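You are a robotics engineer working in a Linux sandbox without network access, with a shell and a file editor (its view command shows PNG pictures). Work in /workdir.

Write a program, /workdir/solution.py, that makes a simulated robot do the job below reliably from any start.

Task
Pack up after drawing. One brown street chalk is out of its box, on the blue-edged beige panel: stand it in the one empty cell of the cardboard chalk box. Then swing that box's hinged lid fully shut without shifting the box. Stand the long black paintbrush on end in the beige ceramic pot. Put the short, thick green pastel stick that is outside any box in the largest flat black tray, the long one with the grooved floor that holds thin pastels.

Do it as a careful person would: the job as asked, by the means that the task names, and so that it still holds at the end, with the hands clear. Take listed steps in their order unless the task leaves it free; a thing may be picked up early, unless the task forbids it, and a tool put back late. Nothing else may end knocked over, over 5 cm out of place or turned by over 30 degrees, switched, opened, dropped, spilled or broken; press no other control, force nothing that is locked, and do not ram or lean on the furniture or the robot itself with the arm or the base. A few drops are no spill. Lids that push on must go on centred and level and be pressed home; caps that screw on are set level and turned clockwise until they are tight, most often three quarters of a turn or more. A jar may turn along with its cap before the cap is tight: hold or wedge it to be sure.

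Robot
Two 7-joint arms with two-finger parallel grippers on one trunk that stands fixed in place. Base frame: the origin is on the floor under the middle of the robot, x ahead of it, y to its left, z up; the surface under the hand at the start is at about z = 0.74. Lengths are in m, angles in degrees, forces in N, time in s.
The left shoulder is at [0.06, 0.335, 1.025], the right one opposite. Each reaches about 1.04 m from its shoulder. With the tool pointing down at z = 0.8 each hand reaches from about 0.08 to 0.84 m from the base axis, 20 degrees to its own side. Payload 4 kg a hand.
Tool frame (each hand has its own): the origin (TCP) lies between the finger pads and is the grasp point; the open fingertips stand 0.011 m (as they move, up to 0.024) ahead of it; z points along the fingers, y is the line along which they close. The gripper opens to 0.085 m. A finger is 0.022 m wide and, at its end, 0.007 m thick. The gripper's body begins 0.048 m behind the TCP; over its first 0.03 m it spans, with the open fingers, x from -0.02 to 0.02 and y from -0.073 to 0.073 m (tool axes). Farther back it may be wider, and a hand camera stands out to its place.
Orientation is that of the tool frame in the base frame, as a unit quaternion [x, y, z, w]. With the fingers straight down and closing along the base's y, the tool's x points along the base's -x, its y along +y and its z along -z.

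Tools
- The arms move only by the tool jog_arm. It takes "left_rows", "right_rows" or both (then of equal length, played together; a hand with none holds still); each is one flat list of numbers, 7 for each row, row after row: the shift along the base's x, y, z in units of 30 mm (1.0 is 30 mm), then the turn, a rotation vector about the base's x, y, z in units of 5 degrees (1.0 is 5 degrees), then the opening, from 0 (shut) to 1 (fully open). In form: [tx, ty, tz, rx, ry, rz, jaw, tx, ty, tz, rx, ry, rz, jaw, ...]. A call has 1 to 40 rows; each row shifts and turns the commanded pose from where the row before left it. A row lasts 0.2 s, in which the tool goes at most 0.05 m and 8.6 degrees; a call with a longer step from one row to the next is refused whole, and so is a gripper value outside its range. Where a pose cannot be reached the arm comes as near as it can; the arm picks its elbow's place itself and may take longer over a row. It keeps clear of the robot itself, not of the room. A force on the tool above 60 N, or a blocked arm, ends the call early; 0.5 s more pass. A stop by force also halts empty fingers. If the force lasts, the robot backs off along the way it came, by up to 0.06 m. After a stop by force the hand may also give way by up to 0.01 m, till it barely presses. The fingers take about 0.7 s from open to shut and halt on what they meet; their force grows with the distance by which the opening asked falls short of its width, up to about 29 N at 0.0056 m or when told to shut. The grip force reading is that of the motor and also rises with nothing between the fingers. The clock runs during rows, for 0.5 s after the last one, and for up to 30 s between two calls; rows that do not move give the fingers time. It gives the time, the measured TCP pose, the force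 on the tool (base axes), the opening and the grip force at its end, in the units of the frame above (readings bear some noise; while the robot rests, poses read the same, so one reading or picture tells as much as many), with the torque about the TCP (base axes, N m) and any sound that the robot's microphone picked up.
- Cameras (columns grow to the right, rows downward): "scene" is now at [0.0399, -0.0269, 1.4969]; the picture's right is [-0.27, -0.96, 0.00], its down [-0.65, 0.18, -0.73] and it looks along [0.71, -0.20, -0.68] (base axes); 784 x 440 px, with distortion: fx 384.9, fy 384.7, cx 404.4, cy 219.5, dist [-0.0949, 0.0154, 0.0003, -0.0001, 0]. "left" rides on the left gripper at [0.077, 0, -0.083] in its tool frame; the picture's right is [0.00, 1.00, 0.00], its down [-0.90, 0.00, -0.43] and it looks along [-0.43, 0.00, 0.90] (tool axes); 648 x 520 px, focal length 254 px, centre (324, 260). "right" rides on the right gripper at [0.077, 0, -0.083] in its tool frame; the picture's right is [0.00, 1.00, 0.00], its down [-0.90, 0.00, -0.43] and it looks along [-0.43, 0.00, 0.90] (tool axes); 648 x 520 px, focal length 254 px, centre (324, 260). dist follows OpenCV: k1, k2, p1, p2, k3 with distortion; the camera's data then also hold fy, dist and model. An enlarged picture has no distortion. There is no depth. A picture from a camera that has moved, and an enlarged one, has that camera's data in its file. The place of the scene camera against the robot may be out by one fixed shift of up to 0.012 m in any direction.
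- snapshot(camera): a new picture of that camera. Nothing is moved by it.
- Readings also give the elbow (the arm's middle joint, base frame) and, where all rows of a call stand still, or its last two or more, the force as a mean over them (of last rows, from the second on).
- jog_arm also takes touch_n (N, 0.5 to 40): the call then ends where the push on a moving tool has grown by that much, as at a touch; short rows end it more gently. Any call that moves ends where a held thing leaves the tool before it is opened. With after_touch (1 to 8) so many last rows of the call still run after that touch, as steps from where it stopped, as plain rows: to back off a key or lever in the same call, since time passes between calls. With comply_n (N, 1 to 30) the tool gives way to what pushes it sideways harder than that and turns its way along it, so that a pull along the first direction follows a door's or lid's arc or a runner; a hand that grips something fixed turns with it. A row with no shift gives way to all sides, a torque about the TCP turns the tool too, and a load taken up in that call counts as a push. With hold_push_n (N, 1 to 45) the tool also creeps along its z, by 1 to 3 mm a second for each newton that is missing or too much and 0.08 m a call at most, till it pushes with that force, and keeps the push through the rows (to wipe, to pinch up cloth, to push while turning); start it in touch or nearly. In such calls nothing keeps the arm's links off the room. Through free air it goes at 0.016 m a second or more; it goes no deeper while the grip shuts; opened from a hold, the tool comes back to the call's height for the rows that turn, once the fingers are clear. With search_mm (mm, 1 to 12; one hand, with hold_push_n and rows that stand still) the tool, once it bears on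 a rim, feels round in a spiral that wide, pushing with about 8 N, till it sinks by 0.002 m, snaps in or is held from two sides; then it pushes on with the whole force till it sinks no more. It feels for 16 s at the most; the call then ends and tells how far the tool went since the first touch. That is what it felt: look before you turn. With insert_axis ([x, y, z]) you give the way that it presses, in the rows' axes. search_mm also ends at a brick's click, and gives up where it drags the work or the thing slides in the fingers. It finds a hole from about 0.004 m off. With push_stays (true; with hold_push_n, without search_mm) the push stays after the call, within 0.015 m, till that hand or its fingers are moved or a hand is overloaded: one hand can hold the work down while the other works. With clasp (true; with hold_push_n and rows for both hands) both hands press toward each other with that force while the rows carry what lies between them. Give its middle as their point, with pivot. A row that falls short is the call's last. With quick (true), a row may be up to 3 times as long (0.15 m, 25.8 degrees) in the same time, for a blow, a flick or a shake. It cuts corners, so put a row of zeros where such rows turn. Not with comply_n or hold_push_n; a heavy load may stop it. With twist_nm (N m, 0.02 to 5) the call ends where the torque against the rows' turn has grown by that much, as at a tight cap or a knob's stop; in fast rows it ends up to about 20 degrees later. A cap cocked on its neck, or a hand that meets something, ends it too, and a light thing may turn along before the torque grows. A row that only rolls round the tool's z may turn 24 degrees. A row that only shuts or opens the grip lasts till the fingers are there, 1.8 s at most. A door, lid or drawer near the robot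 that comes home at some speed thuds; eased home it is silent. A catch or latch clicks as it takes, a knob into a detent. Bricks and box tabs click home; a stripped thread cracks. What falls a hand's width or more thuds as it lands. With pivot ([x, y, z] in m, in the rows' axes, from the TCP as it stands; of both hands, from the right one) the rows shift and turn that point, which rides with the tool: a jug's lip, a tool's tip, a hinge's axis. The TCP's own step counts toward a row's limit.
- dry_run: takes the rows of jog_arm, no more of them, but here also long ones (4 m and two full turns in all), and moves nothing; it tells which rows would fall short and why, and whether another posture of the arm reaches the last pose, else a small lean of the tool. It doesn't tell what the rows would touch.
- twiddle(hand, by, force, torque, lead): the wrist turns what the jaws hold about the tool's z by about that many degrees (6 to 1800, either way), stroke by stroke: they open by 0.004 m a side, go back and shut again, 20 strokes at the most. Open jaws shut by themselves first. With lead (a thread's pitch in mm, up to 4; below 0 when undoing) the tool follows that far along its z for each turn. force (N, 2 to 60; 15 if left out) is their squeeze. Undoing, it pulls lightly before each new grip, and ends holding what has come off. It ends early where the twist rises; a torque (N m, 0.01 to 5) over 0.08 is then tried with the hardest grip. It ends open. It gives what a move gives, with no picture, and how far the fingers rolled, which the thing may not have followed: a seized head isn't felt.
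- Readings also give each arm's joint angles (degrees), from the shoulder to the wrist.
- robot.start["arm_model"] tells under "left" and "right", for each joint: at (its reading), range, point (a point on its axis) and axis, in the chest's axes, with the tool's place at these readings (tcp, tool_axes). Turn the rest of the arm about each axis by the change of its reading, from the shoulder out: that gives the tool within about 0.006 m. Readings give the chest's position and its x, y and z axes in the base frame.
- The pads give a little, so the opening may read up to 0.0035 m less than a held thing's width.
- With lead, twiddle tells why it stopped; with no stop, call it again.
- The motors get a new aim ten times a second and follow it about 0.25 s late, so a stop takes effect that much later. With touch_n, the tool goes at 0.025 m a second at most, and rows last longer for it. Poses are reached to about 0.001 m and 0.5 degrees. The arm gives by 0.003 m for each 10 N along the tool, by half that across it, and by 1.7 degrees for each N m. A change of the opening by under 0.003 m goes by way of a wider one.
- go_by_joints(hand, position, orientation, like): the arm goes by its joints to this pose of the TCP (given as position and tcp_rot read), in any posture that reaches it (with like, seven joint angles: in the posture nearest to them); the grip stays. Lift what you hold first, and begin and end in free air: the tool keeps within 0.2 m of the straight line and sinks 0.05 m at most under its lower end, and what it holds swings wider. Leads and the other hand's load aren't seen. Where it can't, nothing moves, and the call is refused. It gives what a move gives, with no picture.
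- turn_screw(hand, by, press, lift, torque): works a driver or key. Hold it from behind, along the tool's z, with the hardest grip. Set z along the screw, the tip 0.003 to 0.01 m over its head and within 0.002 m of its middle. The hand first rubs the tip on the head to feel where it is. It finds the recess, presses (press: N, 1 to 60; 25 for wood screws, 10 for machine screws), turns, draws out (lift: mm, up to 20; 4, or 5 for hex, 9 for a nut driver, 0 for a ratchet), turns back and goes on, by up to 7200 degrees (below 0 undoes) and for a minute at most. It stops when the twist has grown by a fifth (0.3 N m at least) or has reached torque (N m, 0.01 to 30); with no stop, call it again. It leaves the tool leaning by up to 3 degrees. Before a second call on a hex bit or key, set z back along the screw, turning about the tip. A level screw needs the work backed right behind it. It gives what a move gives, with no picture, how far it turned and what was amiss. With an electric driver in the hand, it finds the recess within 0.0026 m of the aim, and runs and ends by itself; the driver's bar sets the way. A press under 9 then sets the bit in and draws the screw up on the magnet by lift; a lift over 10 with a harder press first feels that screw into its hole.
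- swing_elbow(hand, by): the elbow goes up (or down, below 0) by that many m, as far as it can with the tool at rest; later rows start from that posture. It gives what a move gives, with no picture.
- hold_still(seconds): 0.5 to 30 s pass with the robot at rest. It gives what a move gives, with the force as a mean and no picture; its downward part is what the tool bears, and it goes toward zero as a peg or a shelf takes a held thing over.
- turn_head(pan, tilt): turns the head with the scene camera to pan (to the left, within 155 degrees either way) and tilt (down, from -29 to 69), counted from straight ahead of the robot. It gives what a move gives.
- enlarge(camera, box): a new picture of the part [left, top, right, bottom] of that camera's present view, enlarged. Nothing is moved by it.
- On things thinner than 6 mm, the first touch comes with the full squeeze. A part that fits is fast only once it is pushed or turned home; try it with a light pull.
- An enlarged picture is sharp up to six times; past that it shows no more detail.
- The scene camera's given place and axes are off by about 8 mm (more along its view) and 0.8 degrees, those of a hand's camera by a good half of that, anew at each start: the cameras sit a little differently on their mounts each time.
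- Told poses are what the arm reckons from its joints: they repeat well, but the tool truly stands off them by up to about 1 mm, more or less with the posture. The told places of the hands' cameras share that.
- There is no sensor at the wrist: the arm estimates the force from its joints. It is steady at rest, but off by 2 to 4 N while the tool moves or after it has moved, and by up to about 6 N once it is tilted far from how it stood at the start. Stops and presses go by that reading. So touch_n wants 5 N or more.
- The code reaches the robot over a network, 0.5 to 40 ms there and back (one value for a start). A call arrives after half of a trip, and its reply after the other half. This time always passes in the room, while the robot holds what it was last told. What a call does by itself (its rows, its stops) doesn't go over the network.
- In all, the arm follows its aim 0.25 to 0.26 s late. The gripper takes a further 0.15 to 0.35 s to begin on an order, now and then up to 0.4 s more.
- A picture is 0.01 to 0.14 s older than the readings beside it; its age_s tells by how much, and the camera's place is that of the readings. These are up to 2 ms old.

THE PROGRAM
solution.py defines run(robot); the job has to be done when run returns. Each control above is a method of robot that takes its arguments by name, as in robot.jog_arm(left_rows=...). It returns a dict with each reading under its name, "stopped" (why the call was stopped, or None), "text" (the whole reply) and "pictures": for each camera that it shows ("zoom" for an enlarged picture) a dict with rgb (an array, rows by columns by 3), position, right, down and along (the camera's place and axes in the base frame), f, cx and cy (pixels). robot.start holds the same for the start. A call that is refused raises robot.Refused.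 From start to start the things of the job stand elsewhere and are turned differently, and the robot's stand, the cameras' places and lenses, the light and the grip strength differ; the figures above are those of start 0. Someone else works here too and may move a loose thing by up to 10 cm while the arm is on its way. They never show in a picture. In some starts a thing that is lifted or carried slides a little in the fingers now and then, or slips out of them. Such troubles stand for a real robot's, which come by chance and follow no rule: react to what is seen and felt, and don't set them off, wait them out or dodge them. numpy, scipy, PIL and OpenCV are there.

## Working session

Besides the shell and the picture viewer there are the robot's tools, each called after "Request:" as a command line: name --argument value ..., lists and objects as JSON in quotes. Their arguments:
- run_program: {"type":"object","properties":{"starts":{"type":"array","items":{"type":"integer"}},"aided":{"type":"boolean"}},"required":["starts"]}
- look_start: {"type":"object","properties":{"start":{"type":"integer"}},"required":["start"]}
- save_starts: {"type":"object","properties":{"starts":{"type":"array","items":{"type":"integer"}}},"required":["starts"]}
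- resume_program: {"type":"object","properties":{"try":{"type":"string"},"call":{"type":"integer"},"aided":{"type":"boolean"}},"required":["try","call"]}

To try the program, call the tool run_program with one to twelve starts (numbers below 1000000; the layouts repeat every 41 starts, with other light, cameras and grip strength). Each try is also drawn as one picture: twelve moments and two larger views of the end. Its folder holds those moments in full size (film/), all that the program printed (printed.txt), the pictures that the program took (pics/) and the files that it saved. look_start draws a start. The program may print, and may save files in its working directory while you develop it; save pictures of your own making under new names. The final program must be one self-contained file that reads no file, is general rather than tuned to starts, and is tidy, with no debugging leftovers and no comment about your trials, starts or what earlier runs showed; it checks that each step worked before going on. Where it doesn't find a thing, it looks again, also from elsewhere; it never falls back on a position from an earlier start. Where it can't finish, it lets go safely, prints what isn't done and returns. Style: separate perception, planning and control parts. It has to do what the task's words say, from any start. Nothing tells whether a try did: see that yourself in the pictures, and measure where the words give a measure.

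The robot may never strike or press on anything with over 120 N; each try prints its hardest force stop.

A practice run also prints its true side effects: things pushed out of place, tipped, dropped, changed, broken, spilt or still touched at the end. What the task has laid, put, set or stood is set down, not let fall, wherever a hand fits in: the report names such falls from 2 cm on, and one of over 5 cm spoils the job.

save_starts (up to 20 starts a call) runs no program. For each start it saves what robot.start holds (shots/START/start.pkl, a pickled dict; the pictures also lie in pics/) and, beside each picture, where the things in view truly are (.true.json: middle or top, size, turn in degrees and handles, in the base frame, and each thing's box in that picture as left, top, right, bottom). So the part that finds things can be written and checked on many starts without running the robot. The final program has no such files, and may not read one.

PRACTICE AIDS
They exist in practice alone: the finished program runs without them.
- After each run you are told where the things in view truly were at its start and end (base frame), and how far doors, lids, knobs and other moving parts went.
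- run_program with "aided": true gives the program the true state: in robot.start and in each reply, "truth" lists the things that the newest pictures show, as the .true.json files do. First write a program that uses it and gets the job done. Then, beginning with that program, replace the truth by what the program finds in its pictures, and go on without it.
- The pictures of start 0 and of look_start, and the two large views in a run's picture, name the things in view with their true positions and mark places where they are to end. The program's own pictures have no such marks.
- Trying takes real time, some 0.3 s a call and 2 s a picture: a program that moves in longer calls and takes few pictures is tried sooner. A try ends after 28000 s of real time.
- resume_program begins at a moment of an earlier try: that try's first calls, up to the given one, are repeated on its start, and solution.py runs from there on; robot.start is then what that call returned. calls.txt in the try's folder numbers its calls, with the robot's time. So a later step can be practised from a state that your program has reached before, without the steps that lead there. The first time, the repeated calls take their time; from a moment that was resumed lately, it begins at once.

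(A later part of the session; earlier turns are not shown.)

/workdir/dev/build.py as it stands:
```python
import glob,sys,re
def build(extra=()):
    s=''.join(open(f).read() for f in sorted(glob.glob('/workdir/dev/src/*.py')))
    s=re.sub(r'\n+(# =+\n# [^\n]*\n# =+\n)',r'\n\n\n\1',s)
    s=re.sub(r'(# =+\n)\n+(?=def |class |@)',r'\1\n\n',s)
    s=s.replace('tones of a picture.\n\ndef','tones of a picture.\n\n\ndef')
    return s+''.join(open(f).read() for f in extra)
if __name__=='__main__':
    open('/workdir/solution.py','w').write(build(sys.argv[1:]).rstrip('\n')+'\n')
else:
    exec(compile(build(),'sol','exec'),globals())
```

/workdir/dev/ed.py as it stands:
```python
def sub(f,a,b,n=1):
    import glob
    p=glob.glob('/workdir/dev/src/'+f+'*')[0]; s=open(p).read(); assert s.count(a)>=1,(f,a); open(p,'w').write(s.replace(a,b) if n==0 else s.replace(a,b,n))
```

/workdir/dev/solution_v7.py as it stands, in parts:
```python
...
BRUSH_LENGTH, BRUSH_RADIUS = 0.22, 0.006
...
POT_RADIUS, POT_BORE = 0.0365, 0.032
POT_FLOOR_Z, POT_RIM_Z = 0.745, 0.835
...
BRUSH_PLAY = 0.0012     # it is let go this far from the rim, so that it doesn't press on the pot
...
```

```bash
cd /workdir/dev; python3 - <<'E'
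from ed import sub
sub('35','''BRUSH_PLAY = 0.0012     # it is let go this far from the rim, so that it doesn't press on the pot
''','')
sub('35','''the tool pose that stands the brush on the floor and close to the rim."""
    gap = POT_BORE - BRUSH_RADIUS - BRUSH_PLAY - (POT_RIM_Z''','''the tool pose that stands the brush on the floor and just against the rim."""
    gap = POT_BORE - BRUSH_WAIST - (POT_RIM_Z''')
sub('00','''BRUSH_BELLY = 0.025     # where it is thickest
''','''BRUSH_BELLY = 0.025     # where it is thickest
BRUSH_WAIST = 0.0047    # its radius where it leans on the pot's rim
''')
E
python3 build.py; awk 'length>120' ../solution.py; grep -n "BRUSH_PLAY\|BRUSH_WAIST" ../solution.py; cp ../solution.py solution_v8.py; diff solution_v7.py solution_v8.py
```

```text
30:BRUSH_WAIST = 0.0047    # its radius where it leans on the pot's rim
1608:    gap = POT_BORE - BRUSH_WAIST - (POT_RIM_Z - POT_FLOOR_Z) * np.tan(np.radians(BRUSH_LEAN))
29a30
> BRUSH_WAIST = 0.0047    # its radius where it leans on the pot's rim
1593d1593
< BRUSH_PLAY = 0.0012     # it is let go this far from the rim, so that it doesn't press on the pot
1607,1608c1607,1608
<     """From a pose over the pot, the tool pose that stands the brush on the floor and close to the rim."""
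<     gap = POT_BORE - BRUSH_RADIUS - BRUSH_PLAY - (POT_RIM_Z - POT_FLOOR_Z) * np.tan(np.radians(BRUSH_LEAN))
---
>     """From a pose over the pot, the tool pose that stands the brush on the floor and just against the rim."""
>     gap = POT_BORE - BRUSH_WAIST - (POT_RIM_Z - POT_FLOOR_Z) * np.tan(np.radians(BRUSH_LEAN))
```

```bash
cd /workdir; cmp solution.py dev/solution_v8.py && echo same; wc solution.py; grep -n -i -E "spy|pickle|truth|open\(" solution.py | head; diff dev/solution_v7.py solution.py
```

```text
same
  2450  13394 115641 solution.py
29a30
> BRUSH_WAIST = 0.0047    # its radius where it leans on the pot's rim
1593d1593
< BRUSH_PLAY = 0.0012     # it is let go this far from the rim, so that it doesn't press on the pot
1607,1608c1607,1608
<     """From a pose over the pot, the tool pose that stands the brush on the floor and close to the rim."""
<     gap = POT_BORE - BRUSH_RADIUS - BRUSH_PLAY - (POT_RIM_Z - POT_FLOOR_Z) * np.tan(np.radians(BRUSH_LEAN))
---
>     """From a pose over the pot, the tool pose that stands the brush on the floor and just against the rim."""
>     gap = POT_BORE - BRUSH_WAIST - (POT_RIM_Z - POT_FLOOR_Z) * np.tan(np.radians(BRUSH_LEAN))
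```

Request:
run_program --starts '[458,459,460,461,462,463,464,465,466,467,468,469]'

```text
start 458: the program ran to its end; ended at 480 s after 233 calls; force stops 0; side effects: none; picture: runs/075_start458/film.png
truly, at the start (base frame, m): street chalk middle [0.969, 0.212, 0.761], turned -135.0 degrees; empty cell of the chalk box top [0.641, 0.178, 0.743], turned -135.0 degrees; chalk box lid middle [0.7, 0.078, 0.875], turned to 101.0 degrees (shut 0.0, open 112.0); bristle brush middle [0.679, -0.099, 0.746], turned -132.0 degrees; pencil pot middle [0.984, -0.246, 0.788], turned 40.0 degrees; soft half stick middle [0.56, -0.192, 0.747], turned -67.0 degrees; slotted pastel tray top [0.938, -0.541, 0.752], turned -135.0 degrees; electric pencil sharpener middle [0.601, -0.297, 0.801], turned -135.0 degrees; shavings tray middle [0.592, -0.288, 0.765], turned -135.0 degrees; soft half stick middle [0.686, -0.233, 0.747], turned -135.0 degrees
truly, at the end (base frame, m): street chalk middle [0.64, 0.178, 0.778], turned -69.0 degrees; chalk box lid middle [0.649, 0.129, 0.816], turned to -0.0 degrees (shut 0.0, open 112.0); bristle brush middle [1.012, -0.243, 0.854], turned -3.0 degrees; pencil pot middle [0.984, -0.246, 0.788], turned 40.0 degrees; soft half stick middle [0.824, -0.429, 0.759], turned -15.0 degrees; slotted pastel tray top [0.938, -0.541, 0.752], turned -135.0 degrees
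truly, parts that move: chalk box lid turns from 0 (shut) to 112 (open) degrees: 101 at the start, -0 to 101.1 on the way, -0 at the end; fixative spray trigger turns from 0 (shut) to 20 (open) degrees: -0 at the start, -0 to -0 on the way, -0 at the end
stand the brush in the pot: the brush is no longer where it was seen

start 459: the program ran to its end; ended at 468 s after 246 calls; force stops 0; side effects: none; picture: runs/075_start459/film.png
truly, at the start (base frame, m): street chalk middle [0.969, 0.212, 0.761], turned -135.0 degrees; empty cell of the chalk box top [0.641, 0.178, 0.743], turned -135.0 degrees; chalk box lid middle [0.7, 0.078, 0.875], turned to 101.0 degrees (shut 0.0, open 112.0); bristle brush middle [0.679, -0.099, 0.746], turned -132.0 degrees; pencil pot middle [0.96, -0.222, 0.788], turned 17.0 degrees; soft half stick middle [0.532, 0.026, 0.747], turned -136.0 degrees; slotted pastel tray top [0.938, -0.541, 0.752], turned -135.0 degrees; street chalk middle [0.579, 0.116, 0.778], turned -149.0 degrees; street chalk middle [0.6, 0.137, 0.778], turned -149.0 degrees; street chalk middle [0.599, 0.096, 0.778], turned -149.0 degrees; street chalk middle [0.621, 0.157, 0.778], turned -149.0 degrees; street chalk middle [0.62, 0.117, 0.778], turned -149.0 degrees; street chalk middle [0.619, 0.076, 0.778], turned -149.0 degrees; street chalk middle [0.641, 0.137, 0.778], turned -149.0 degrees; street chalk middle [0.64, 0.097, 0.779], turned -149.0 degrees; electric pencil sharpener middle [0.601, -0.297, 0.801], turned -135.0 degrees
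truly, at the end (base frame, m): street chalk middle [0.641, 0.179, 0.778], turned -83.0 degrees; chalk box lid middle [0.649, 0.129, 0.816], turned to -0.0 degrees (shut 0.0, open 112.0); bristle brush middle [0.988, -0.218, 0.854], turned -1.0 degrees; pencil pot middle [0.96, -0.222, 0.788], turned 17.0 degrees; soft half stick middle [0.822, -0.429, 0.759], turned -149.0 degrees; slotted pastel tray top [0.938, -0.541, 0.752], turned -135.0 degrees
truly, parts that move: chalk box lid turns from 0 (shut) to 112 (open) degrees: 101 at the start, -0 to 101.1 on the way, -0 at the end; fixative spray trigger turns from 0 (shut) to 20 (open) degrees: -0 at the start, -0 to -0 on the way, -0 at the end
stand the brush in the pot: stopped in row 8 (right hand): the held thing left the tool; the commanded pose is now the measured one

start 460: the program ran to its end; ended at 475 s after 240 calls; force stops 0; side effects: none; picture: runs/075_start460/film.png
truly, at the start (base frame, m): street chalk middle [0.969, 0.212, 0.761], turned -135.0 degrees; empty cell of the chalk box top [0.641, 0.178, 0.743], turned -135.0 degrees; chalk box lid middle [0.7, 0.078, 0.875], turned to 101.0 degrees (shut 0.0, open 112.0); bristle brush middle [0.679, -0.099, 0.746], turned -132.0 degrees; pencil pot middle [0.955, -0.288, 0.788], turned -174.0 degrees; soft half stick middle [0.552, 0.036, 0.747], turned 156.0 degrees; slotted pastel tray top [0.938, -0.541, 0.752], turned -135.0 degrees; electric pencil sharpener middle [0.601, -0.297, 0.801], turned -135.0 degrees; street chalk middle [0.579, 0.116, 0.778], turned -149.0 degrees; street chalk middle [0.6, 0.137, 0.778], turned -149.0 degrees; street chalk middle [0.621, 0.157, 0.778], turned -149.0 degrees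; street chalk middle [0.599, 0.096, 0.778], turned -149.0 degrees; street chalk middle [0.62, 0.117, 0.778], turned -149.0 degrees; street chalk middle [0.641, 0.137, 0.778], turned -149.0 degrees; street chalk middle [0.619, 0.076, 0.778], turned -149.0 degrees; street chalk middle [0.662, 0.199, 0.778], turned -149.0 degrees
truly, at the end (base frame, m): street chalk middle [0.64, 0.178, 0.778], turned -91.0 degrees; chalk box lid middle [0.649, 0.129, 0.816], turned to -0.0 degrees (shut 0.0, open 112.0); bristle brush middle [0.983, -0.286, 0.854], turned 2.0 degrees; pencil pot middle [0.955, -0.288, 0.788], turned -174.0 degrees; soft half stick middle [0.821, -0.425, 0.759], turned 103.0 degrees; slotted pastel tray top [0.938, -0.541, 0.752], turned -135.0 degrees
truly, parts that move: chalk box lid turns from 0 (shut) to 112 (open) degrees: 101 at the start, -0 to 101.1 on the way, -0 at the end; fixative spray trigger turns from 0 (shut) to 20 (open) degrees: -0 at the start, -0 to -0 on the way, -0 at the end
stand the brush in the pot: the brush is no longer where it was seen
stand the brush in the pot: stopped in row 1 (right hand): the held thing left the tool; the commanded pose is now the measured one

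start 461: the program ran to its end; ended at 427 s after 206 calls; force stops 0; side effects: none; picture: runs/075_start461/film.png
truly, at the start (base frame, m): street chalk middle [0.969, 0.212, 0.761], turned -135.0 degrees; empty cell of the chalk box top [0.641, 0.178, 0.743], turned -135.0 degrees; chalk box lid middle [0.7, 0.078, 0.875], turned to 101.0 degrees (shut 0.0, open 112.0); bristle brush middle [0.679, -0.099, 0.746], turned -132.0 degrees; pencil pot middle [0.979, -0.137, 0.788], turned -174.0 degrees; soft half stick middle [0.52, -0.073, 0.747], turned -129.0 degrees; slotted pastel tray top [0.938, -0.541, 0.752], turned -135.0 degrees; electric pencil sharpener middle [0.601, -0.297, 0.801], turned -135.0 degrees; shavings tray middle [0.592, -0.288, 0.765], turned -135.0 degrees; soft half stick middle [0.686, -0.233, 0.747], turned -135.0 degrees
truly, at the end (base frame, m): street chalk middle [0.641, 0.179, 0.778], turned -87.0 degrees; chalk box lid middle [0.649, 0.129, 0.816], turned to -0.0 degrees (shut 0.0, open 112.0); bristle brush middle [1.006, -0.129, 0.854], turned 14.0 degrees; pencil pot middle [0.979, -0.137, 0.788], turned -174.0 degrees; soft half stick middle [0.822, -0.427, 0.759], turned -150.0 degrees; slotted pastel tray top [0.938, -0.541, 0.752], turned -135.0 degrees
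truly, parts that move: chalk box lid turns from 0 (shut) to 112 (open) degrees: 101 at the start, -0 to 101 on the way, -0 at the end; fixative spray trigger turns from 0 (shut) to 20 (open) degrees: -0 at the start, -0 to -0 on the way, -0 at the end
stand the brush in the pot: the brush is no longer where it was seen

start 462: the program ran to its end; ended at 330 s after 165 calls; force stops 0; side effects: none; picture: runs/075_start462/film.png
truly, at the start (base frame, m): street chalk middle [0.969, 0.212, 0.761], turned -135.0 degrees; empty cell of the chalk box top [0.641, 0.178, 0.743], turned -135.0 degrees; chalk box lid middle [0.7, 0.078, 0.875], turned to 101.0 degrees (shut 0.0, open 112.0); bristle brush middle [0.532, -0.072, 0.746], turned 133.0 degrees; pencil pot middle [0.958, -0.289, 0.788], turned 5.0 degrees; soft half stick middle [0.52, 0.045, 0.747], turned 142.0 degrees; slotted pastel tray top [0.938, -0.541, 0.752], turned -135.0 degrees; street chalk middle [0.579, 0.116, 0.778], turned -149.0 degrees; street chalk middle [0.6, 0.137, 0.778], turned -149.0 degrees; street chalk middle [0.599, 0.096, 0.778], turned -149.0 degrees; street chalk middle [0.62, 0.117, 0.778], turned -149.0 degrees; street chalk middle [0.621, 0.157, 0.778], turned -149.0 degrees; street chalk middle [0.619, 0.076, 0.778], turned -149.0 degrees; street chalk middle [0.641, 0.137, 0.778], turned -149.0 degrees; street chalk middle [0.64, 0.097, 0.779], turned -149.0 degrees; street chalk middle [0.639, 0.056, 0.778], turned -149.0 degrees
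truly, at the end (base frame, m): street chalk middle [0.642, 0.179, 0.778], turned -92.0 degrees; chalk box lid middle [0.649, 0.129, 0.816], turned to -0.0 degrees (shut 0.0, open 112.0); bristle brush middle [0.988, -0.287, 0.854], turned 4.0 degrees; pencil pot middle [0.959, -0.289, 0.788], turned 4.0 degrees; soft half stick middle [0.822, -0.426, 0.759], turned 106.0 degrees; slotted pastel tray top [0.938, -0.541, 0.752], turned -135.0 degrees
truly, parts that move: chalk box lid turns from 0 (shut) to 112 (open) degrees: 101 at the start, -0 to 101.1 on the way, -0 at the end; fixative spray trigger turns from 0 (shut) to 20 (open) degrees: -0 at the start, -0 to -0 on the way, -0 at the end

start 463: the program ran to its end; ended at 438 s after 213 calls; force stops 0; side effects: none; picture: runs/075_start463/film.png
truly, at the start (base frame, m): street chalk middle [0.969, 0.212, 0.761], turned -135.0 degrees; empty cell of the chalk box top [0.641, 0.178, 0.743], turned -135.0 degrees; chalk box lid middle [0.7, 0.078, 0.875], turned to 101.0 degrees (shut 0.0, open 112.0); bristle brush middle [0.702, -0.095, 0.746], turned 38.0 degrees; pencil pot middle [0.965, -0.262, 0.788], turned -116.0 degrees; soft half stick middle [0.518, 0.013, 0.747], turned 130.0 degrees; slotted pastel tray top [0.938, -0.541, 0.752], turned -135.0 degrees; electric pencil sharpener middle [0.601, -0.297, 0.801], turned -135.0 degrees; street chalk middle [0.6, 0.137, 0.778], turned -149.0 degrees; street chalk middle [0.579, 0.116, 0.778], turned -149.0 degrees; street chalk middle [0.621, 0.157, 0.778], turned -149.0 degrees; street chalk middle [0.662, 0.199, 0.778], turned -149.0 degrees; street chalk middle [0.62, 0.117, 0.778], turned -149.0 degrees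; street chalk middle [0.599, 0.096, 0.778], turned -149.0 degrees; street chalk middle [0.641, 0.137, 0.778], turned -149.0 degrees; street chalk middle [0.661, 0.158, 0.778], turned -149.0 degrees
truly, at the end (base frame, m): street chalk middle [0.642, 0.178, 0.778], turned -83.0 degrees; chalk box lid middle [0.649, 0.129, 0.816], turned to -0.0 degrees (shut 0.0, open 112.0); bristle brush middle [0.995, -0.26, 0.854], turned 5.0 degrees; pencil pot middle [0.966, -0.262, 0.788], turned -117.0 degrees; soft half stick middle [0.824, -0.429, 0.759], turned 31.0 degrees; slotted pastel tray top [0.938, -0.541, 0.752], turned -135.0 degrees
truly, parts that move: chalk box lid turns from 0 (shut) to 112 (open) degrees: 101 at the start, -0 to 101 on the way, -0 at the end; fixative spray trigger turns from 0 (shut) to 20 (open) degrees: -0 at the start, -0 to -0 on the way, -0 at the end
stand the brush in the pot: the brush is no longer where it was seen

start 464: the program ran to its end; ended at 369 s after 165 calls; force stops 0; side effects: none; picture: runs/075_start464/film.png
truly, at the start (base frame, m): street chalk middle [0.969, 0.142, 0.761], turned -135.0 degrees; empty cell of the chalk box top [0.641, 0.107, 0.743], turned -135.0 degrees; chalk box lid middle [0.7, 0.008, 0.875], turned to 101.0 degrees (shut 0.0, open 112.0); bristle brush middle [0.679, -0.17, 0.746], turned -132.0 degrees; pencil pot middle [0.934, -0.306, 0.788], turned -85.0 degrees; soft half stick middle [0.414, -0.134, 0.747], turned -151.0 degrees; slotted pastel tray top [0.938, -0.611, 0.752], turned -135.0 degrees; electric pencil sharpener middle [0.601, -0.368, 0.801], turned -135.0 degrees; street chalk middle [0.579, 0.045, 0.778], turned -149.0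 degrees; street chalk middle [0.6, 0.066, 0.778], turned -149.0 degrees; street chalk middle [0.621, 0.087, 0.778], turned -149.0 degrees; street chalk middle [0.599, 0.025, 0.778], turned -149.0 degrees; street chalk middle [0.62, 0.046, 0.778], turned -149.0 degrees; street chalk middle [0.641, 0.067, 0.778], turned -149.0 degrees; shavings tray middle [0.592, -0.358, 0.765], turned -135.0 degrees; street chalk middle [0.662, 0.128, 0.778], turned -149.0 degrees
truly, at the end (base frame, m): street chalk middle [0.641, 0.107, 0.778], turned -93.0 degrees; empty cell of the chalk box top [0.641, 0.107, 0.743], turned -135.0 degrees; chalk box lid middle [0.649, 0.058, 0.816], turned to -0.0 degrees (shut 0.0, open 112.0); bristle brush middle [0.963, -0.304, 0.853], turned 4.0 degrees; pencil pot middle [0.934, -0.306, 0.788], turned -85.0 degrees; soft half stick middle [0.819, -0.497, 0.759], turned -15.0 degrees; slotted pastel tray top [0.938, -0.611, 0.752], turned -135.0 degrees
truly, parts that move: chalk box lid turns from 0 (shut) to 112 (open) degrees: 101 at the start, -0 to 101.1 on the way, -0 at the end; fixative spray trigger turns from 0 (shut) to 20 (open) degrees: -0 at the start, -0 to -0 on the way, -0 at the end

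start 465: the program ran to its end; ended at 424 s after 205 calls; force stops 0; side effects: none; picture: runs/075_start465/film.png
truly, at the start (base frame, m): street chalk middle [0.969, 0.142, 0.761], turned -135.0 degrees; empty cell of the chalk box top [0.641, 0.107, 0.743], turned -135.0 degrees; chalk box lid middle [0.7, 0.008, 0.875], turned to 101.0 degrees (shut 0.0, open 112.0); bristle brush middle [0.679, -0.17, 0.746], turned -132.0 degrees; pencil pot middle [0.997, -0.298, 0.788], turned 36.0 degrees; soft half stick middle [0.429, -0.027, 0.747], turned -64.0 degrees; slotted pastel tray top [0.938, -0.611, 0.752], turned -135.0 degrees; street chalk middle [0.579, 0.045, 0.778], turned -149.0 degrees; street chalk middle [0.6, 0.066, 0.778], turned -149.0 degrees; street chalk middle [0.621, 0.087, 0.778], turned -149.0 degrees; street chalk middle [0.599, 0.025, 0.778], turned -149.0 degrees; street chalk middle [0.62, 0.046, 0.778], turned -149.0 degrees; street chalk middle [0.641, 0.067, 0.778], turned -149.0 degrees; street chalk middle [0.662, 0.128, 0.778], turned -149.0 degrees; street chalk middle [0.619, 0.005, 0.778], turned -149.0 degrees; street chalk middle [0.661, 0.087, 0.778], turned -149.0 degrees
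truly, at the end (base frame, m): street chalk middle [0.642, 0.108, 0.778], turned -87.0 degrees; empty cell of the chalk box top [0.641, 0.107, 0.743], turned -135.0 degrees; chalk box lid middle [0.649, 0.058, 0.816], turned to -0.0 degrees (shut 0.0, open 112.0); bristle brush middle [0.971, -0.298, 0.839], turned 178.0 degrees; pencil pot middle [1.0, -0.298, 0.788], turned 34.0 degrees; soft half stick middle [0.823, -0.5, 0.759], turned -164.0 degrees; slotted pastel tray top [0.938, -0.611, 0.752], turned -135.0 degrees
truly, parts that move: chalk box lid turns from 0 (shut) to 112 (open) degrees: 101 at the start, -0 to 101.1 on the way, -0 at the end; fixative spray trigger turns from 0 (shut) to 20 (open) degrees: -0 at the start, -0 to -0 on the way, -0 at the end
stand the brush in the pot: the brush is no longer where it was seen

start 466: the program ran to its end; ended at 408 s after 204 calls; force stops 0; side effects: none; picture: runs/075_start466/film.png
truly, at the start (base frame, m): street chalk middle [0.969, 0.212, 0.761], turned -135.0 degrees; empty cell of the chalk box top [0.641, 0.178, 0.743], turned -135.0 degrees; chalk box lid middle [0.7, 0.078, 0.875], turned to 101.0 degrees (shut 0.0, open 112.0); bristle brush middle [0.682, -0.125, 0.746], turned 41.0 degrees; pencil pot middle [0.952, -0.235, 0.788], turned 111.0 degrees; soft half stick middle [0.397, 0.079, 0.747], turned -108.0 degrees; slotted pastel tray top [0.938, -0.541, 0.752], turned -135.0 degrees; street chalk middle [0.579, 0.116, 0.778], turned -149.0 degrees; street chalk middle [0.6, 0.137, 0.778], turned -149.0 degrees; street chalk middle [0.599, 0.096, 0.778], turned -149.0 degrees; street chalk middle [0.621, 0.157, 0.778], turned -149.0 degrees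; electric pencil sharpener middle [0.601, -0.297, 0.801], turned -135.0 degrees; street chalk middle [0.62, 0.117, 0.778], turned -149.0 degrees; street chalk middle [0.619, 0.076, 0.778], turned -149.0 degrees; street chalk middle [0.641, 0.137, 0.778], turned -149.0 degrees; street chalk middle [0.64, 0.097, 0.779], turned -149.0 degrees
truly, at the end (base frame, m): street chalk middle [0.642, 0.179, 0.778], turned -66.0 degrees; chalk box lid middle [0.649, 0.129, 0.816], turned to -0.0 degrees (shut 0.0, open 112.0); bristle brush middle [0.98, -0.232, 0.854], turned 6.0 degrees; pencil pot middle [0.952, -0.235, 0.788], turned 111.0 degrees; soft half stick middle [0.823, -0.432, 0.759], turned 104.0 degrees; slotted pastel tray top [0.938, -0.541, 0.752], turned -135.0 degrees
truly, parts that move: chalk box lid turns from 0 (shut) to 112 (open) degrees: 101 at the start, -0 to 101.1 on the way, -0 at the end; fixative spray trigger turns from 0 (shut) to 20 (open) degrees: -0 at the start, -0 to -0 on the way, -0 at the end
stand the brush in the pot: the brush is no longer where it was seen

start 467: the program ran to its end; ended at 648 s after 377 calls; force stops 0; side effects: none; picture: runs/075_start467/film.png
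truly, at the start (base frame, m): street chalk middle [0.969, 0.212, 0.761], turned -135.0 degrees; empty cell of the chalk box top [0.641, 0.178, 0.743], turned -135.0 degrees; chalk box lid middle [0.7, 0.078, 0.875], turned to 101.0 degrees (shut 0.0, open 112.0); bristle brush middle [0.679, -0.099, 0.746], turned -132.0 degrees; pencil pot middle [0.974, -0.2, 0.788], turned 179.0 degrees; soft half stick middle [0.523, 0.037, 0.747], turned -55.0 degrees; slotted pastel tray top [0.938, -0.541, 0.752], turned -135.0 degrees; electric pencil sharpener middle [0.601, -0.297, 0.801], turned -135.0 degrees; shavings tray middle [0.592, -0.288, 0.765], turned -135.0 degrees; street chalk middle [0.579, 0.116, 0.778], turned -149.0 degrees; street chalk middle [0.6, 0.136, 0.778], turned -149.0 degrees; street chalk middle [0.621, 0.157, 0.778], turned -149.0 degrees; street chalk middle [0.599, 0.096, 0.778], turned -149.0 degrees; street chalk middle [0.62, 0.116, 0.778], turned -149.0 degrees; street chalk middle [0.641, 0.137, 0.778], turned -149.0 degrees; street chalk middle [0.619, 0.076, 0.778], turned -149.0 degrees
truly, at the end (base frame, m): chalk box lid middle [0.649, 0.129, 0.816], turned to -0.0 degrees (shut 0.0, open 112.0); bristle brush middle [1.121, -0.216, 0.774], turned 43.0 degrees; pencil pot middle [0.974, -0.2, 0.788], turned 179.0 degrees; soft half stick middle [0.823, -0.429, 0.759], turned -74.0 degrees; slotted pastel tray top [0.938, -0.541, 0.752], turned -135.0 degrees
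truly, parts that move: chalk box lid turns from 0 (shut) to 112 (open) degrees: 101 at the start, -0 to 101 on the way, -0 at the end; fixative spray trigger turns from 0 (shut) to 20 (open) degrees: -0 at the start, -0 to -0 on the way, -0 at the end
stand the brush in the pot: the brush is no longer where it was seen
stand the brush in the pot: stopped in row 8 (right hand): the held thing left the tool; the commanded pose is now the measured one
stand the brush in the pot: the brush isn't found
stand the brush in the pot: the brush isn't found
stand the brush in the pot: the brush isn't found
Not done: stand the brush in the pot

start 468: the program ran to its end; ended at 337 s after 163 calls; force stops 0; side effects: none; picture: runs/075_start468/film.png
truly, at the start (base frame, m): street chalk middle [0.969, 0.212, 0.761], turned -135.0 degrees; empty cell of the chalk box top [0.641, 0.178, 0.743], turned -135.0 degrees; chalk box lid middle [0.7, 0.078, 0.875], turned to 101.0 degrees (shut 0.0, open 112.0); bristle brush middle [0.679, -0.099, 0.746], turned -132.0 degrees; pencil pot middle [0.951, -0.193, 0.788], turned -66.0 degrees; soft half stick middle [0.41, 0.001, 0.747], turned 140.0 degrees; slotted pastel tray top [0.938, -0.541, 0.752], turned -135.0 degrees; electric pencil sharpener middle [0.601, -0.297, 0.801], turned -135.0 degrees; shavings tray middle [0.592, -0.288, 0.765], turned -135.0 degrees; street chalk middle [0.579, 0.116, 0.778], turned -149.0 degrees
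truly, at the end (base frame, m): street chalk middle [0.64, 0.178, 0.778], turned -86.0 degrees; chalk box lid middle [0.649, 0.129, 0.816], turned to -0.0 degrees (shut 0.0, open 112.0); bristle brush middle [0.981, -0.187, 0.854], turned 6.0 degrees; pencil pot middle [0.952, -0.192, 0.788], turned -67.0 degrees; soft half stick middle [0.825, -0.429, 0.759], turned 30.0 degrees; slotted pastel tray top [0.938, -0.541, 0.752], turned -135.0 degrees
truly, parts that move: chalk box lid turns from 0 (shut) to 112 (open) degrees: 101 at the start, -0 to 101 on the way, -0 at the end; fixative spray trigger turns from 0 (shut) to 20 (open) degrees: -0 at the start, -0 to -0 on the way, -0 at the end

start 469: the program ran to its end; ended at 329 s after 157 calls; force stops 0; side effects: none; picture: runs/075_start469/film.png
truly, at the start (base frame, m): street chalk middle [0.969, 0.212, 0.761], turned -135.0 degrees; empty cell of the chalk box top [0.641, 0.178, 0.743], turned -135.0 degrees; chalk box lid middle [0.7, 0.078, 0.875], turned to 101.0 degrees (shut 0.0, open 112.0); bristle brush middle [0.555, -0.128, 0.746], turned 138.0 degrees; pencil pot middle [0.974, -0.171, 0.788], turned 31.0 degrees; soft half stick middle [0.512, 0.183, 0.747], turned -41.0 degrees; slotted pastel tray top [0.938, -0.541, 0.752], turned -135.0 degrees; electric pencil sharpener middle [0.601, -0.297, 0.801], turned -135.0 degrees; shavings tray middle [0.592, -0.288, 0.765], turned -135.0 degrees; street chalk middle [0.579, 0.116, 0.778], turned -149.0 degrees; street chalk middle [0.6, 0.137, 0.778], turned -149.0 degrees; street chalk middle [0.621, 0.157, 0.778], turned -149.0 degrees; street chalk middle [0.599, 0.096, 0.778], turned -149.0 degrees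; street chalk middle [0.62, 0.117, 0.778], turned -149.0 degrees; soft half stick middle [0.686, -0.233, 0.747], turned -135.0 degrees; street chalk middle [0.641, 0.137, 0.778], turned -149.0 degrees
truly, at the end (base frame, m): street chalk middle [0.641, 0.179, 0.778], turned -82.0 degrees; chalk box lid middle [0.649, 0.129, 0.816], turned to -0.0 degrees (shut 0.0, open 112.0); bristle brush middle [1.003, -0.166, 0.854], turned 10.0 degrees; pencil pot middle [0.974, -0.171, 0.788], turned 31.0 degrees; soft half stick middle [0.823, -0.428, 0.759], turned -14.0 degrees; slotted pastel tray top [0.938, -0.541, 0.752], turned -135.0 degrees
truly, parts that move: chalk box lid turns from 0 (shut) to 112 (open) degrees: 101 at the start, -0 to 101.1 on the way, -0 at the end; fixative spray trigger turns from 0 (shut) to 20 (open) degrees: -0 at the start, -0 to -0 on the way, -0 at the end
```

```bash
cd /workdir/runs; for s in 459 460 467; do echo == $s; ls 075_start$s | head -20; cat 075_start$s/printed.txt | head; grep -n -i -B8 -A3 "left the tool" 075_start$s/calls.txt | cut -c1-220; done
```

```text
== 459
calls.txt
film
film.png
pics
printed.txt
solution.py
stand the brush in the pot: stopped in row 8 (right hand): the held thing left the tool; the commanded pose is now the measured one
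== 460
calls.txt
film
film.png
pics
printed.txt
solution.py
stand the brush in the pot: the brush is no longer where it was seen
stand the brush in the pot: stopped in row 1 (right hand): the held thing left the tool; the commanded pose is now the measured one
== 467
calls.txt
film
film.png
pics
printed.txt
solution.py
stand the brush in the pot: the brush is no longer where it was seen
stand the brush in the pot: stopped in row 8 (right hand): the held thing left the tool; the commanded pose is now the measured one
stand the brush in the pot: the brush isn't found
stand the brush in the pot: the brush isn't found
stand the brush in the pot: the brush isn't found
Not done: stand the brush in the pot
```

View /workdir/runs/075_start467/film.png

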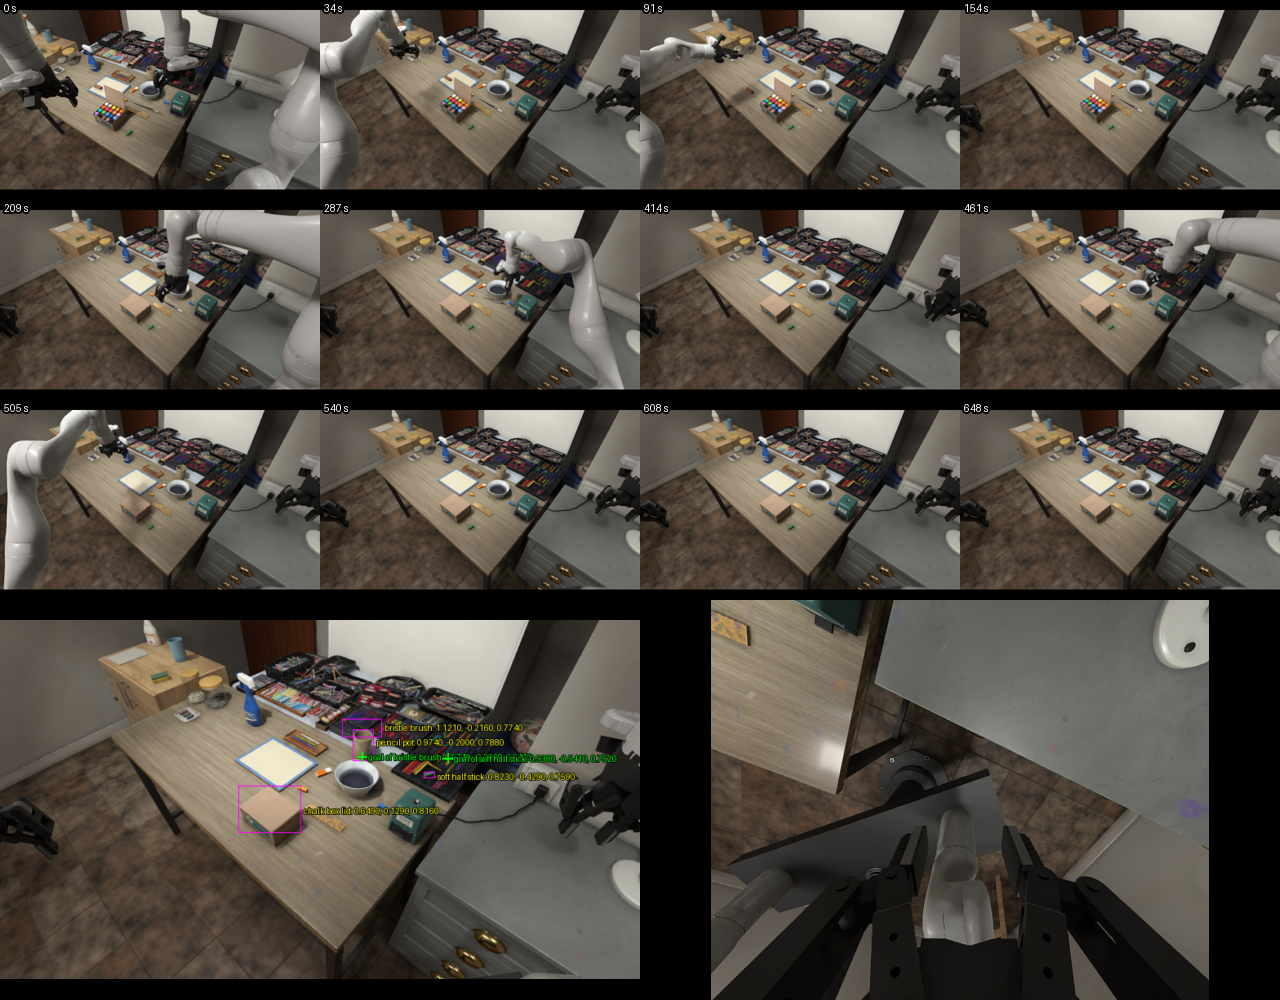

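```bash
cd /workdir/runs; head -5 075_start467/calls.txt | cut -c1-300; sed -n 120,200p 075_start467/calls.txt | cut -c1-200
```

```text
1 8.7 s go_by_joints
2 17.0 s go_by_joints
3 18.1 s turn_head
4 18.2 s snapshot
5 18.2 s snapshot
120 263.5 s enlarge
121 267.5 s jog_arm
122 271.0 s go_by_joints
123 272.4 s jog_arm
124 273.4 s hold_still
125 273.4 s enlarge
126 273.6 s enlarge
127 279.7 s jog_arm
128 281.8 s jog_arm
129 285.2 s go_by_joints
130 287.0 s jog_arm
131 288.0 s hold_still
132 288.0 s snapshot
133 290.4 s jog_arm
134 291.4 s hold_still
135 291.5 s snapshot
136 296.7 s jog_arm
137 298.4 s jog_arm
138 299.4 s go_by_joints
139 301.3 s jog_arm
140 302.3 s hold_still
141 302.3 s snapshot
142 307.5 s jog_arm
143 308.6 s hold_still
144 308.6 s snapshot
145 314.4 s jog_arm
146 315.4 s jog_arm
147 316.3 s jog_arm
148 317.3 s hold_still
149 317.3 s snapshot
150 323.0 s jog_arm
151 323.9 s jog_arm
152 324.7 s jog_arm
153 325.7 s hold_still
154 325.8 s snapshot
155 333.4 s jog_arm
156 335.3 s jog_arm
157 342.8 s go_by_joints
158 344.9 s jog_arm
159 348.7 s jog_arm
160 351.8 s jog_arm
161 352.5 s jog_arm
162 354.5 s jog_arm
163 356.6 s jog_arm
164 361.9 s go_by_joints
165 361.9 s snapshot
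166 362.5 s snapshot
167 364.5 s enlarge
168 365.1 s enlarge
169 367.8 s jog_arm
170 377.6 s go_by_joints
171 379.6 s jog_arm
172 380.6 s hold_still
173 380.6 s snapshot
174 382.3 s jog_arm
175 383.3 s hold_still
176 383.3 s snapshot
177 386.0 s jog_arm
178 387.0 s hold_still
179 387.0 s snapshot
180 389.5 s jog_arm
181 391.0 s jog_arm
182 399.6 s jog_arm
183 401.3 s jog_arm
184 402.4 s hold_still
185 402.4 s enlarge
186 402.5 s enlarge
187 403.5 s jog_arm
188 405.6 s jog_arm
189 407.3 s jog_arm
190 408.6 s jog_arm
191 414.2 s go_by_joints
192 414.2 s snapshot
193 414.7 s enlarge
194 414.7 s snapshot
195 414.9 s enlarge
196 415.0 s snapshot
197 416.9 s enlarge
198 417.4 s enlarge
199 418.0 s enlarge
200 420.8 s jog_arm
```

```bash
cd /workdir/dev; ls src; wc -l src/*; cat src/*brush* | head -0; grep -n "^def \|^class " ../solution.py | sed -n 1,400p
```

```text
00_head.py
10_geometry.py
20_views.py
21_outlines.py
22_box.py
23_rods.py
24_desk.py
25_scene.py
30_planning.py
35_grasps.py
40_control.py
45_eyes.py
50_task.py
    49 src/00_head.py
   210 src/10_geometry.py
   114 src/20_views.py
   184 src/21_outlines.py
   117 src/22_box.py
   169 src/23_rods.py
   132 src/24_desk.py
    50 src/25_scene.py
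   289 src/30_planning.py
   350 src/35_grasps.py
   302 src/40_control.py
   182 src/45_eyes.py
   292 src/50_task.py
  2440 total
57:def unit(vector):
61:def level(heading):
66:def heading_of(vector):
70:def wrapped(angle, period=360.0):
74:def angle_between(a, b):
78:def turn(vector):
83:def turn_vector(matrix):
87:def swing(a, b):
93:def aim(heading, dip, camera_up):
101:def fingertip_lead(opening):
107:class Pose:
140:class Rod:
179:class Box:
230:class Grid:
273:class View:
325:def sample_pixels(image, pixels):
331:def desk_colour(view, points):
341:def desk_wood(light, red, blue):
345:def plain_ground(light, red, blue):
350:def chalk_brown(light, red, blue):
354:def pastel_green(light, red, blue):
358:def pot_beige(light, red, blue):
362:def sharpener_teal(light, red, blue):
366:def brush_black(light, red, blue):
370:def vivid(light, red, blue):
374:def tray_black(light, red, blue):
386:class Outline:
412:def locate(view, outline, reach):
446:def fit_outlines(model, spreads, reaches, noise=0.0003):
474:def hidden(view, points, rods):
488:def rod_outline(rod, eye, paint):
507:def all_seen(view, outline):
511:def finger_blockers(tool, opening):
520:def fit_chalk(views, chalk, spreads, reaches):
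533:def finger_outline():
543:def fit_camera_to_fingers(view, tool):
567:def edge_field(image):
575:def ring_response(field, radius, square_heading=None):
589:def find_open_box(view, grid):
610:def box_outlines():
622:def seen_over_rim(view, box, points):
628:def fit_box(view, box, camera_spread, box_spread=(0.02, 0.02, 5.0), blockers=()):
647:def measure_box(view, box, camera_spread, blockers=()):
657:def empty_cells(views, box):
667:def measure_lid(view, box, angles):
685:def peaks(score, grid, spacing, least):
694:def match_stencil(layers, grid, headings):
723:def patch_layers(body, clear, length, width, gap):
731:def chalk_layers(view, grid, floor):
737:def stick_layers(view, grid, floor):
743:def brush_layers(view, grid, floor):
757:class Kind:
778:def lying_candidates(view, kind, grid, floor, allowed=True):
785:def measure_lying(view, kind, guess, within=np.inf):
799:def brush_end_shows(view, brush):
806:def measure_held_brush(view, tool, held):
833:def measure_held_chalk(views, tool, held):
842:def measure_chalk(view, guess):
857:def largest_blob(mask):
862:def convex_cover(mask):
869:def room_in(mask, grid):
874:def share_around(mask, grid, reach):
878:def bare_desk(view):
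886:def find_clutter(view):
891:def open_ground(view):
897:def floor_under(view, point):
902:def beside_box(view, box, grid, z):
914:def find_pot(view, grid):
924:def best_place(score, grid, z, least):
928:def black_in_pot(view, pot):
935:def find_bowl(view):
941:def find_sharpener(view):
951:def tray_candidates(view):
960:class TraySpot:
967:def find_tray_spot(view, near):
982:def is_brush(rod):
986:def own_clutter(points, rod):
993:class Scene:
1047:class Chain:
1133:def between(start, end, step=0.03, step_angle=6.0, long_way=False):
1150:def block(xs, ys, zs, spacing=0.014):
1159:def finger_points(opening):
1167:def fingertips(tool, opening):
1171:def hand_points(opening):
1185:def load_points(held):
1189:def sag_points(held):
1194:class Relief:
1227:class Router:
1314:def path_length(points):
1318:def crosses(points, spots):
1333:class Grasp:
1376:def either_way(*angles):
1380:def also_narrow(grasps):
1385:def fetching_grasps(rod):
1398:def standing_grasps():
1403:def brush_grasps():
1409:def lay_down_poses(grasp, rod, targets):
1423:class Transfer:
1431:def with_room(router, scene, rod, grasps):
1447:def plan_transfer(router, scene, rod, grasps, goals, plunge=0.0, patience=14):
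1477:def plan_relay(router, scene, rod, rests):
1483:def balance_point(rod):
1487:def roomiest_shifts(relief, scene, rod, shifts):
1505:class Slide:
1513:def plan_slide(router, scene, rod, patience=14):
1534:class Rake:
1542:def backed_off(pose):
1546:def raking_poses(rod, way):
1561:def plan_rake(router, scene, rod, patience=30):
1585:def chalk_over_cell(box, held, gap, slant=0.0):
1597:def brush_over_pot(pot, held, ahead):
1606:def brush_in_pot(hover, held):
1612:def desk_rests(scene, router, rod, grasp):
1626:def tray_rests(spot):
1632:def lid_poses(box, angles, off=0.012, radius=0.10):
1643:def parking_pose(chain):
1649:def facing(chain, point, back, height, dips):
1656:def box_viewing_poses(box):
1661:def backdrops(scene, chain):
1668:def lookouts(chain):
1682:class Failed(Exception):
1686:class Rig:
1706:class Camera:
1750:class Arm:
1825:class Load:
1832:class Mover:
1982:def seek_box(camera):
1989:def seek_pot(camera):
1995:def pot_near(camera, guess):
1999:def seek_rod(camera, kind, box):
2012:def rod_near(view, kind, guess, box):
2026:def seek_tray_spot(camera, shoulders):
2040:class Eyes:
2168:class Job:
2449:def run(robot):cat: 'src/*brush*': No such file or directory
```

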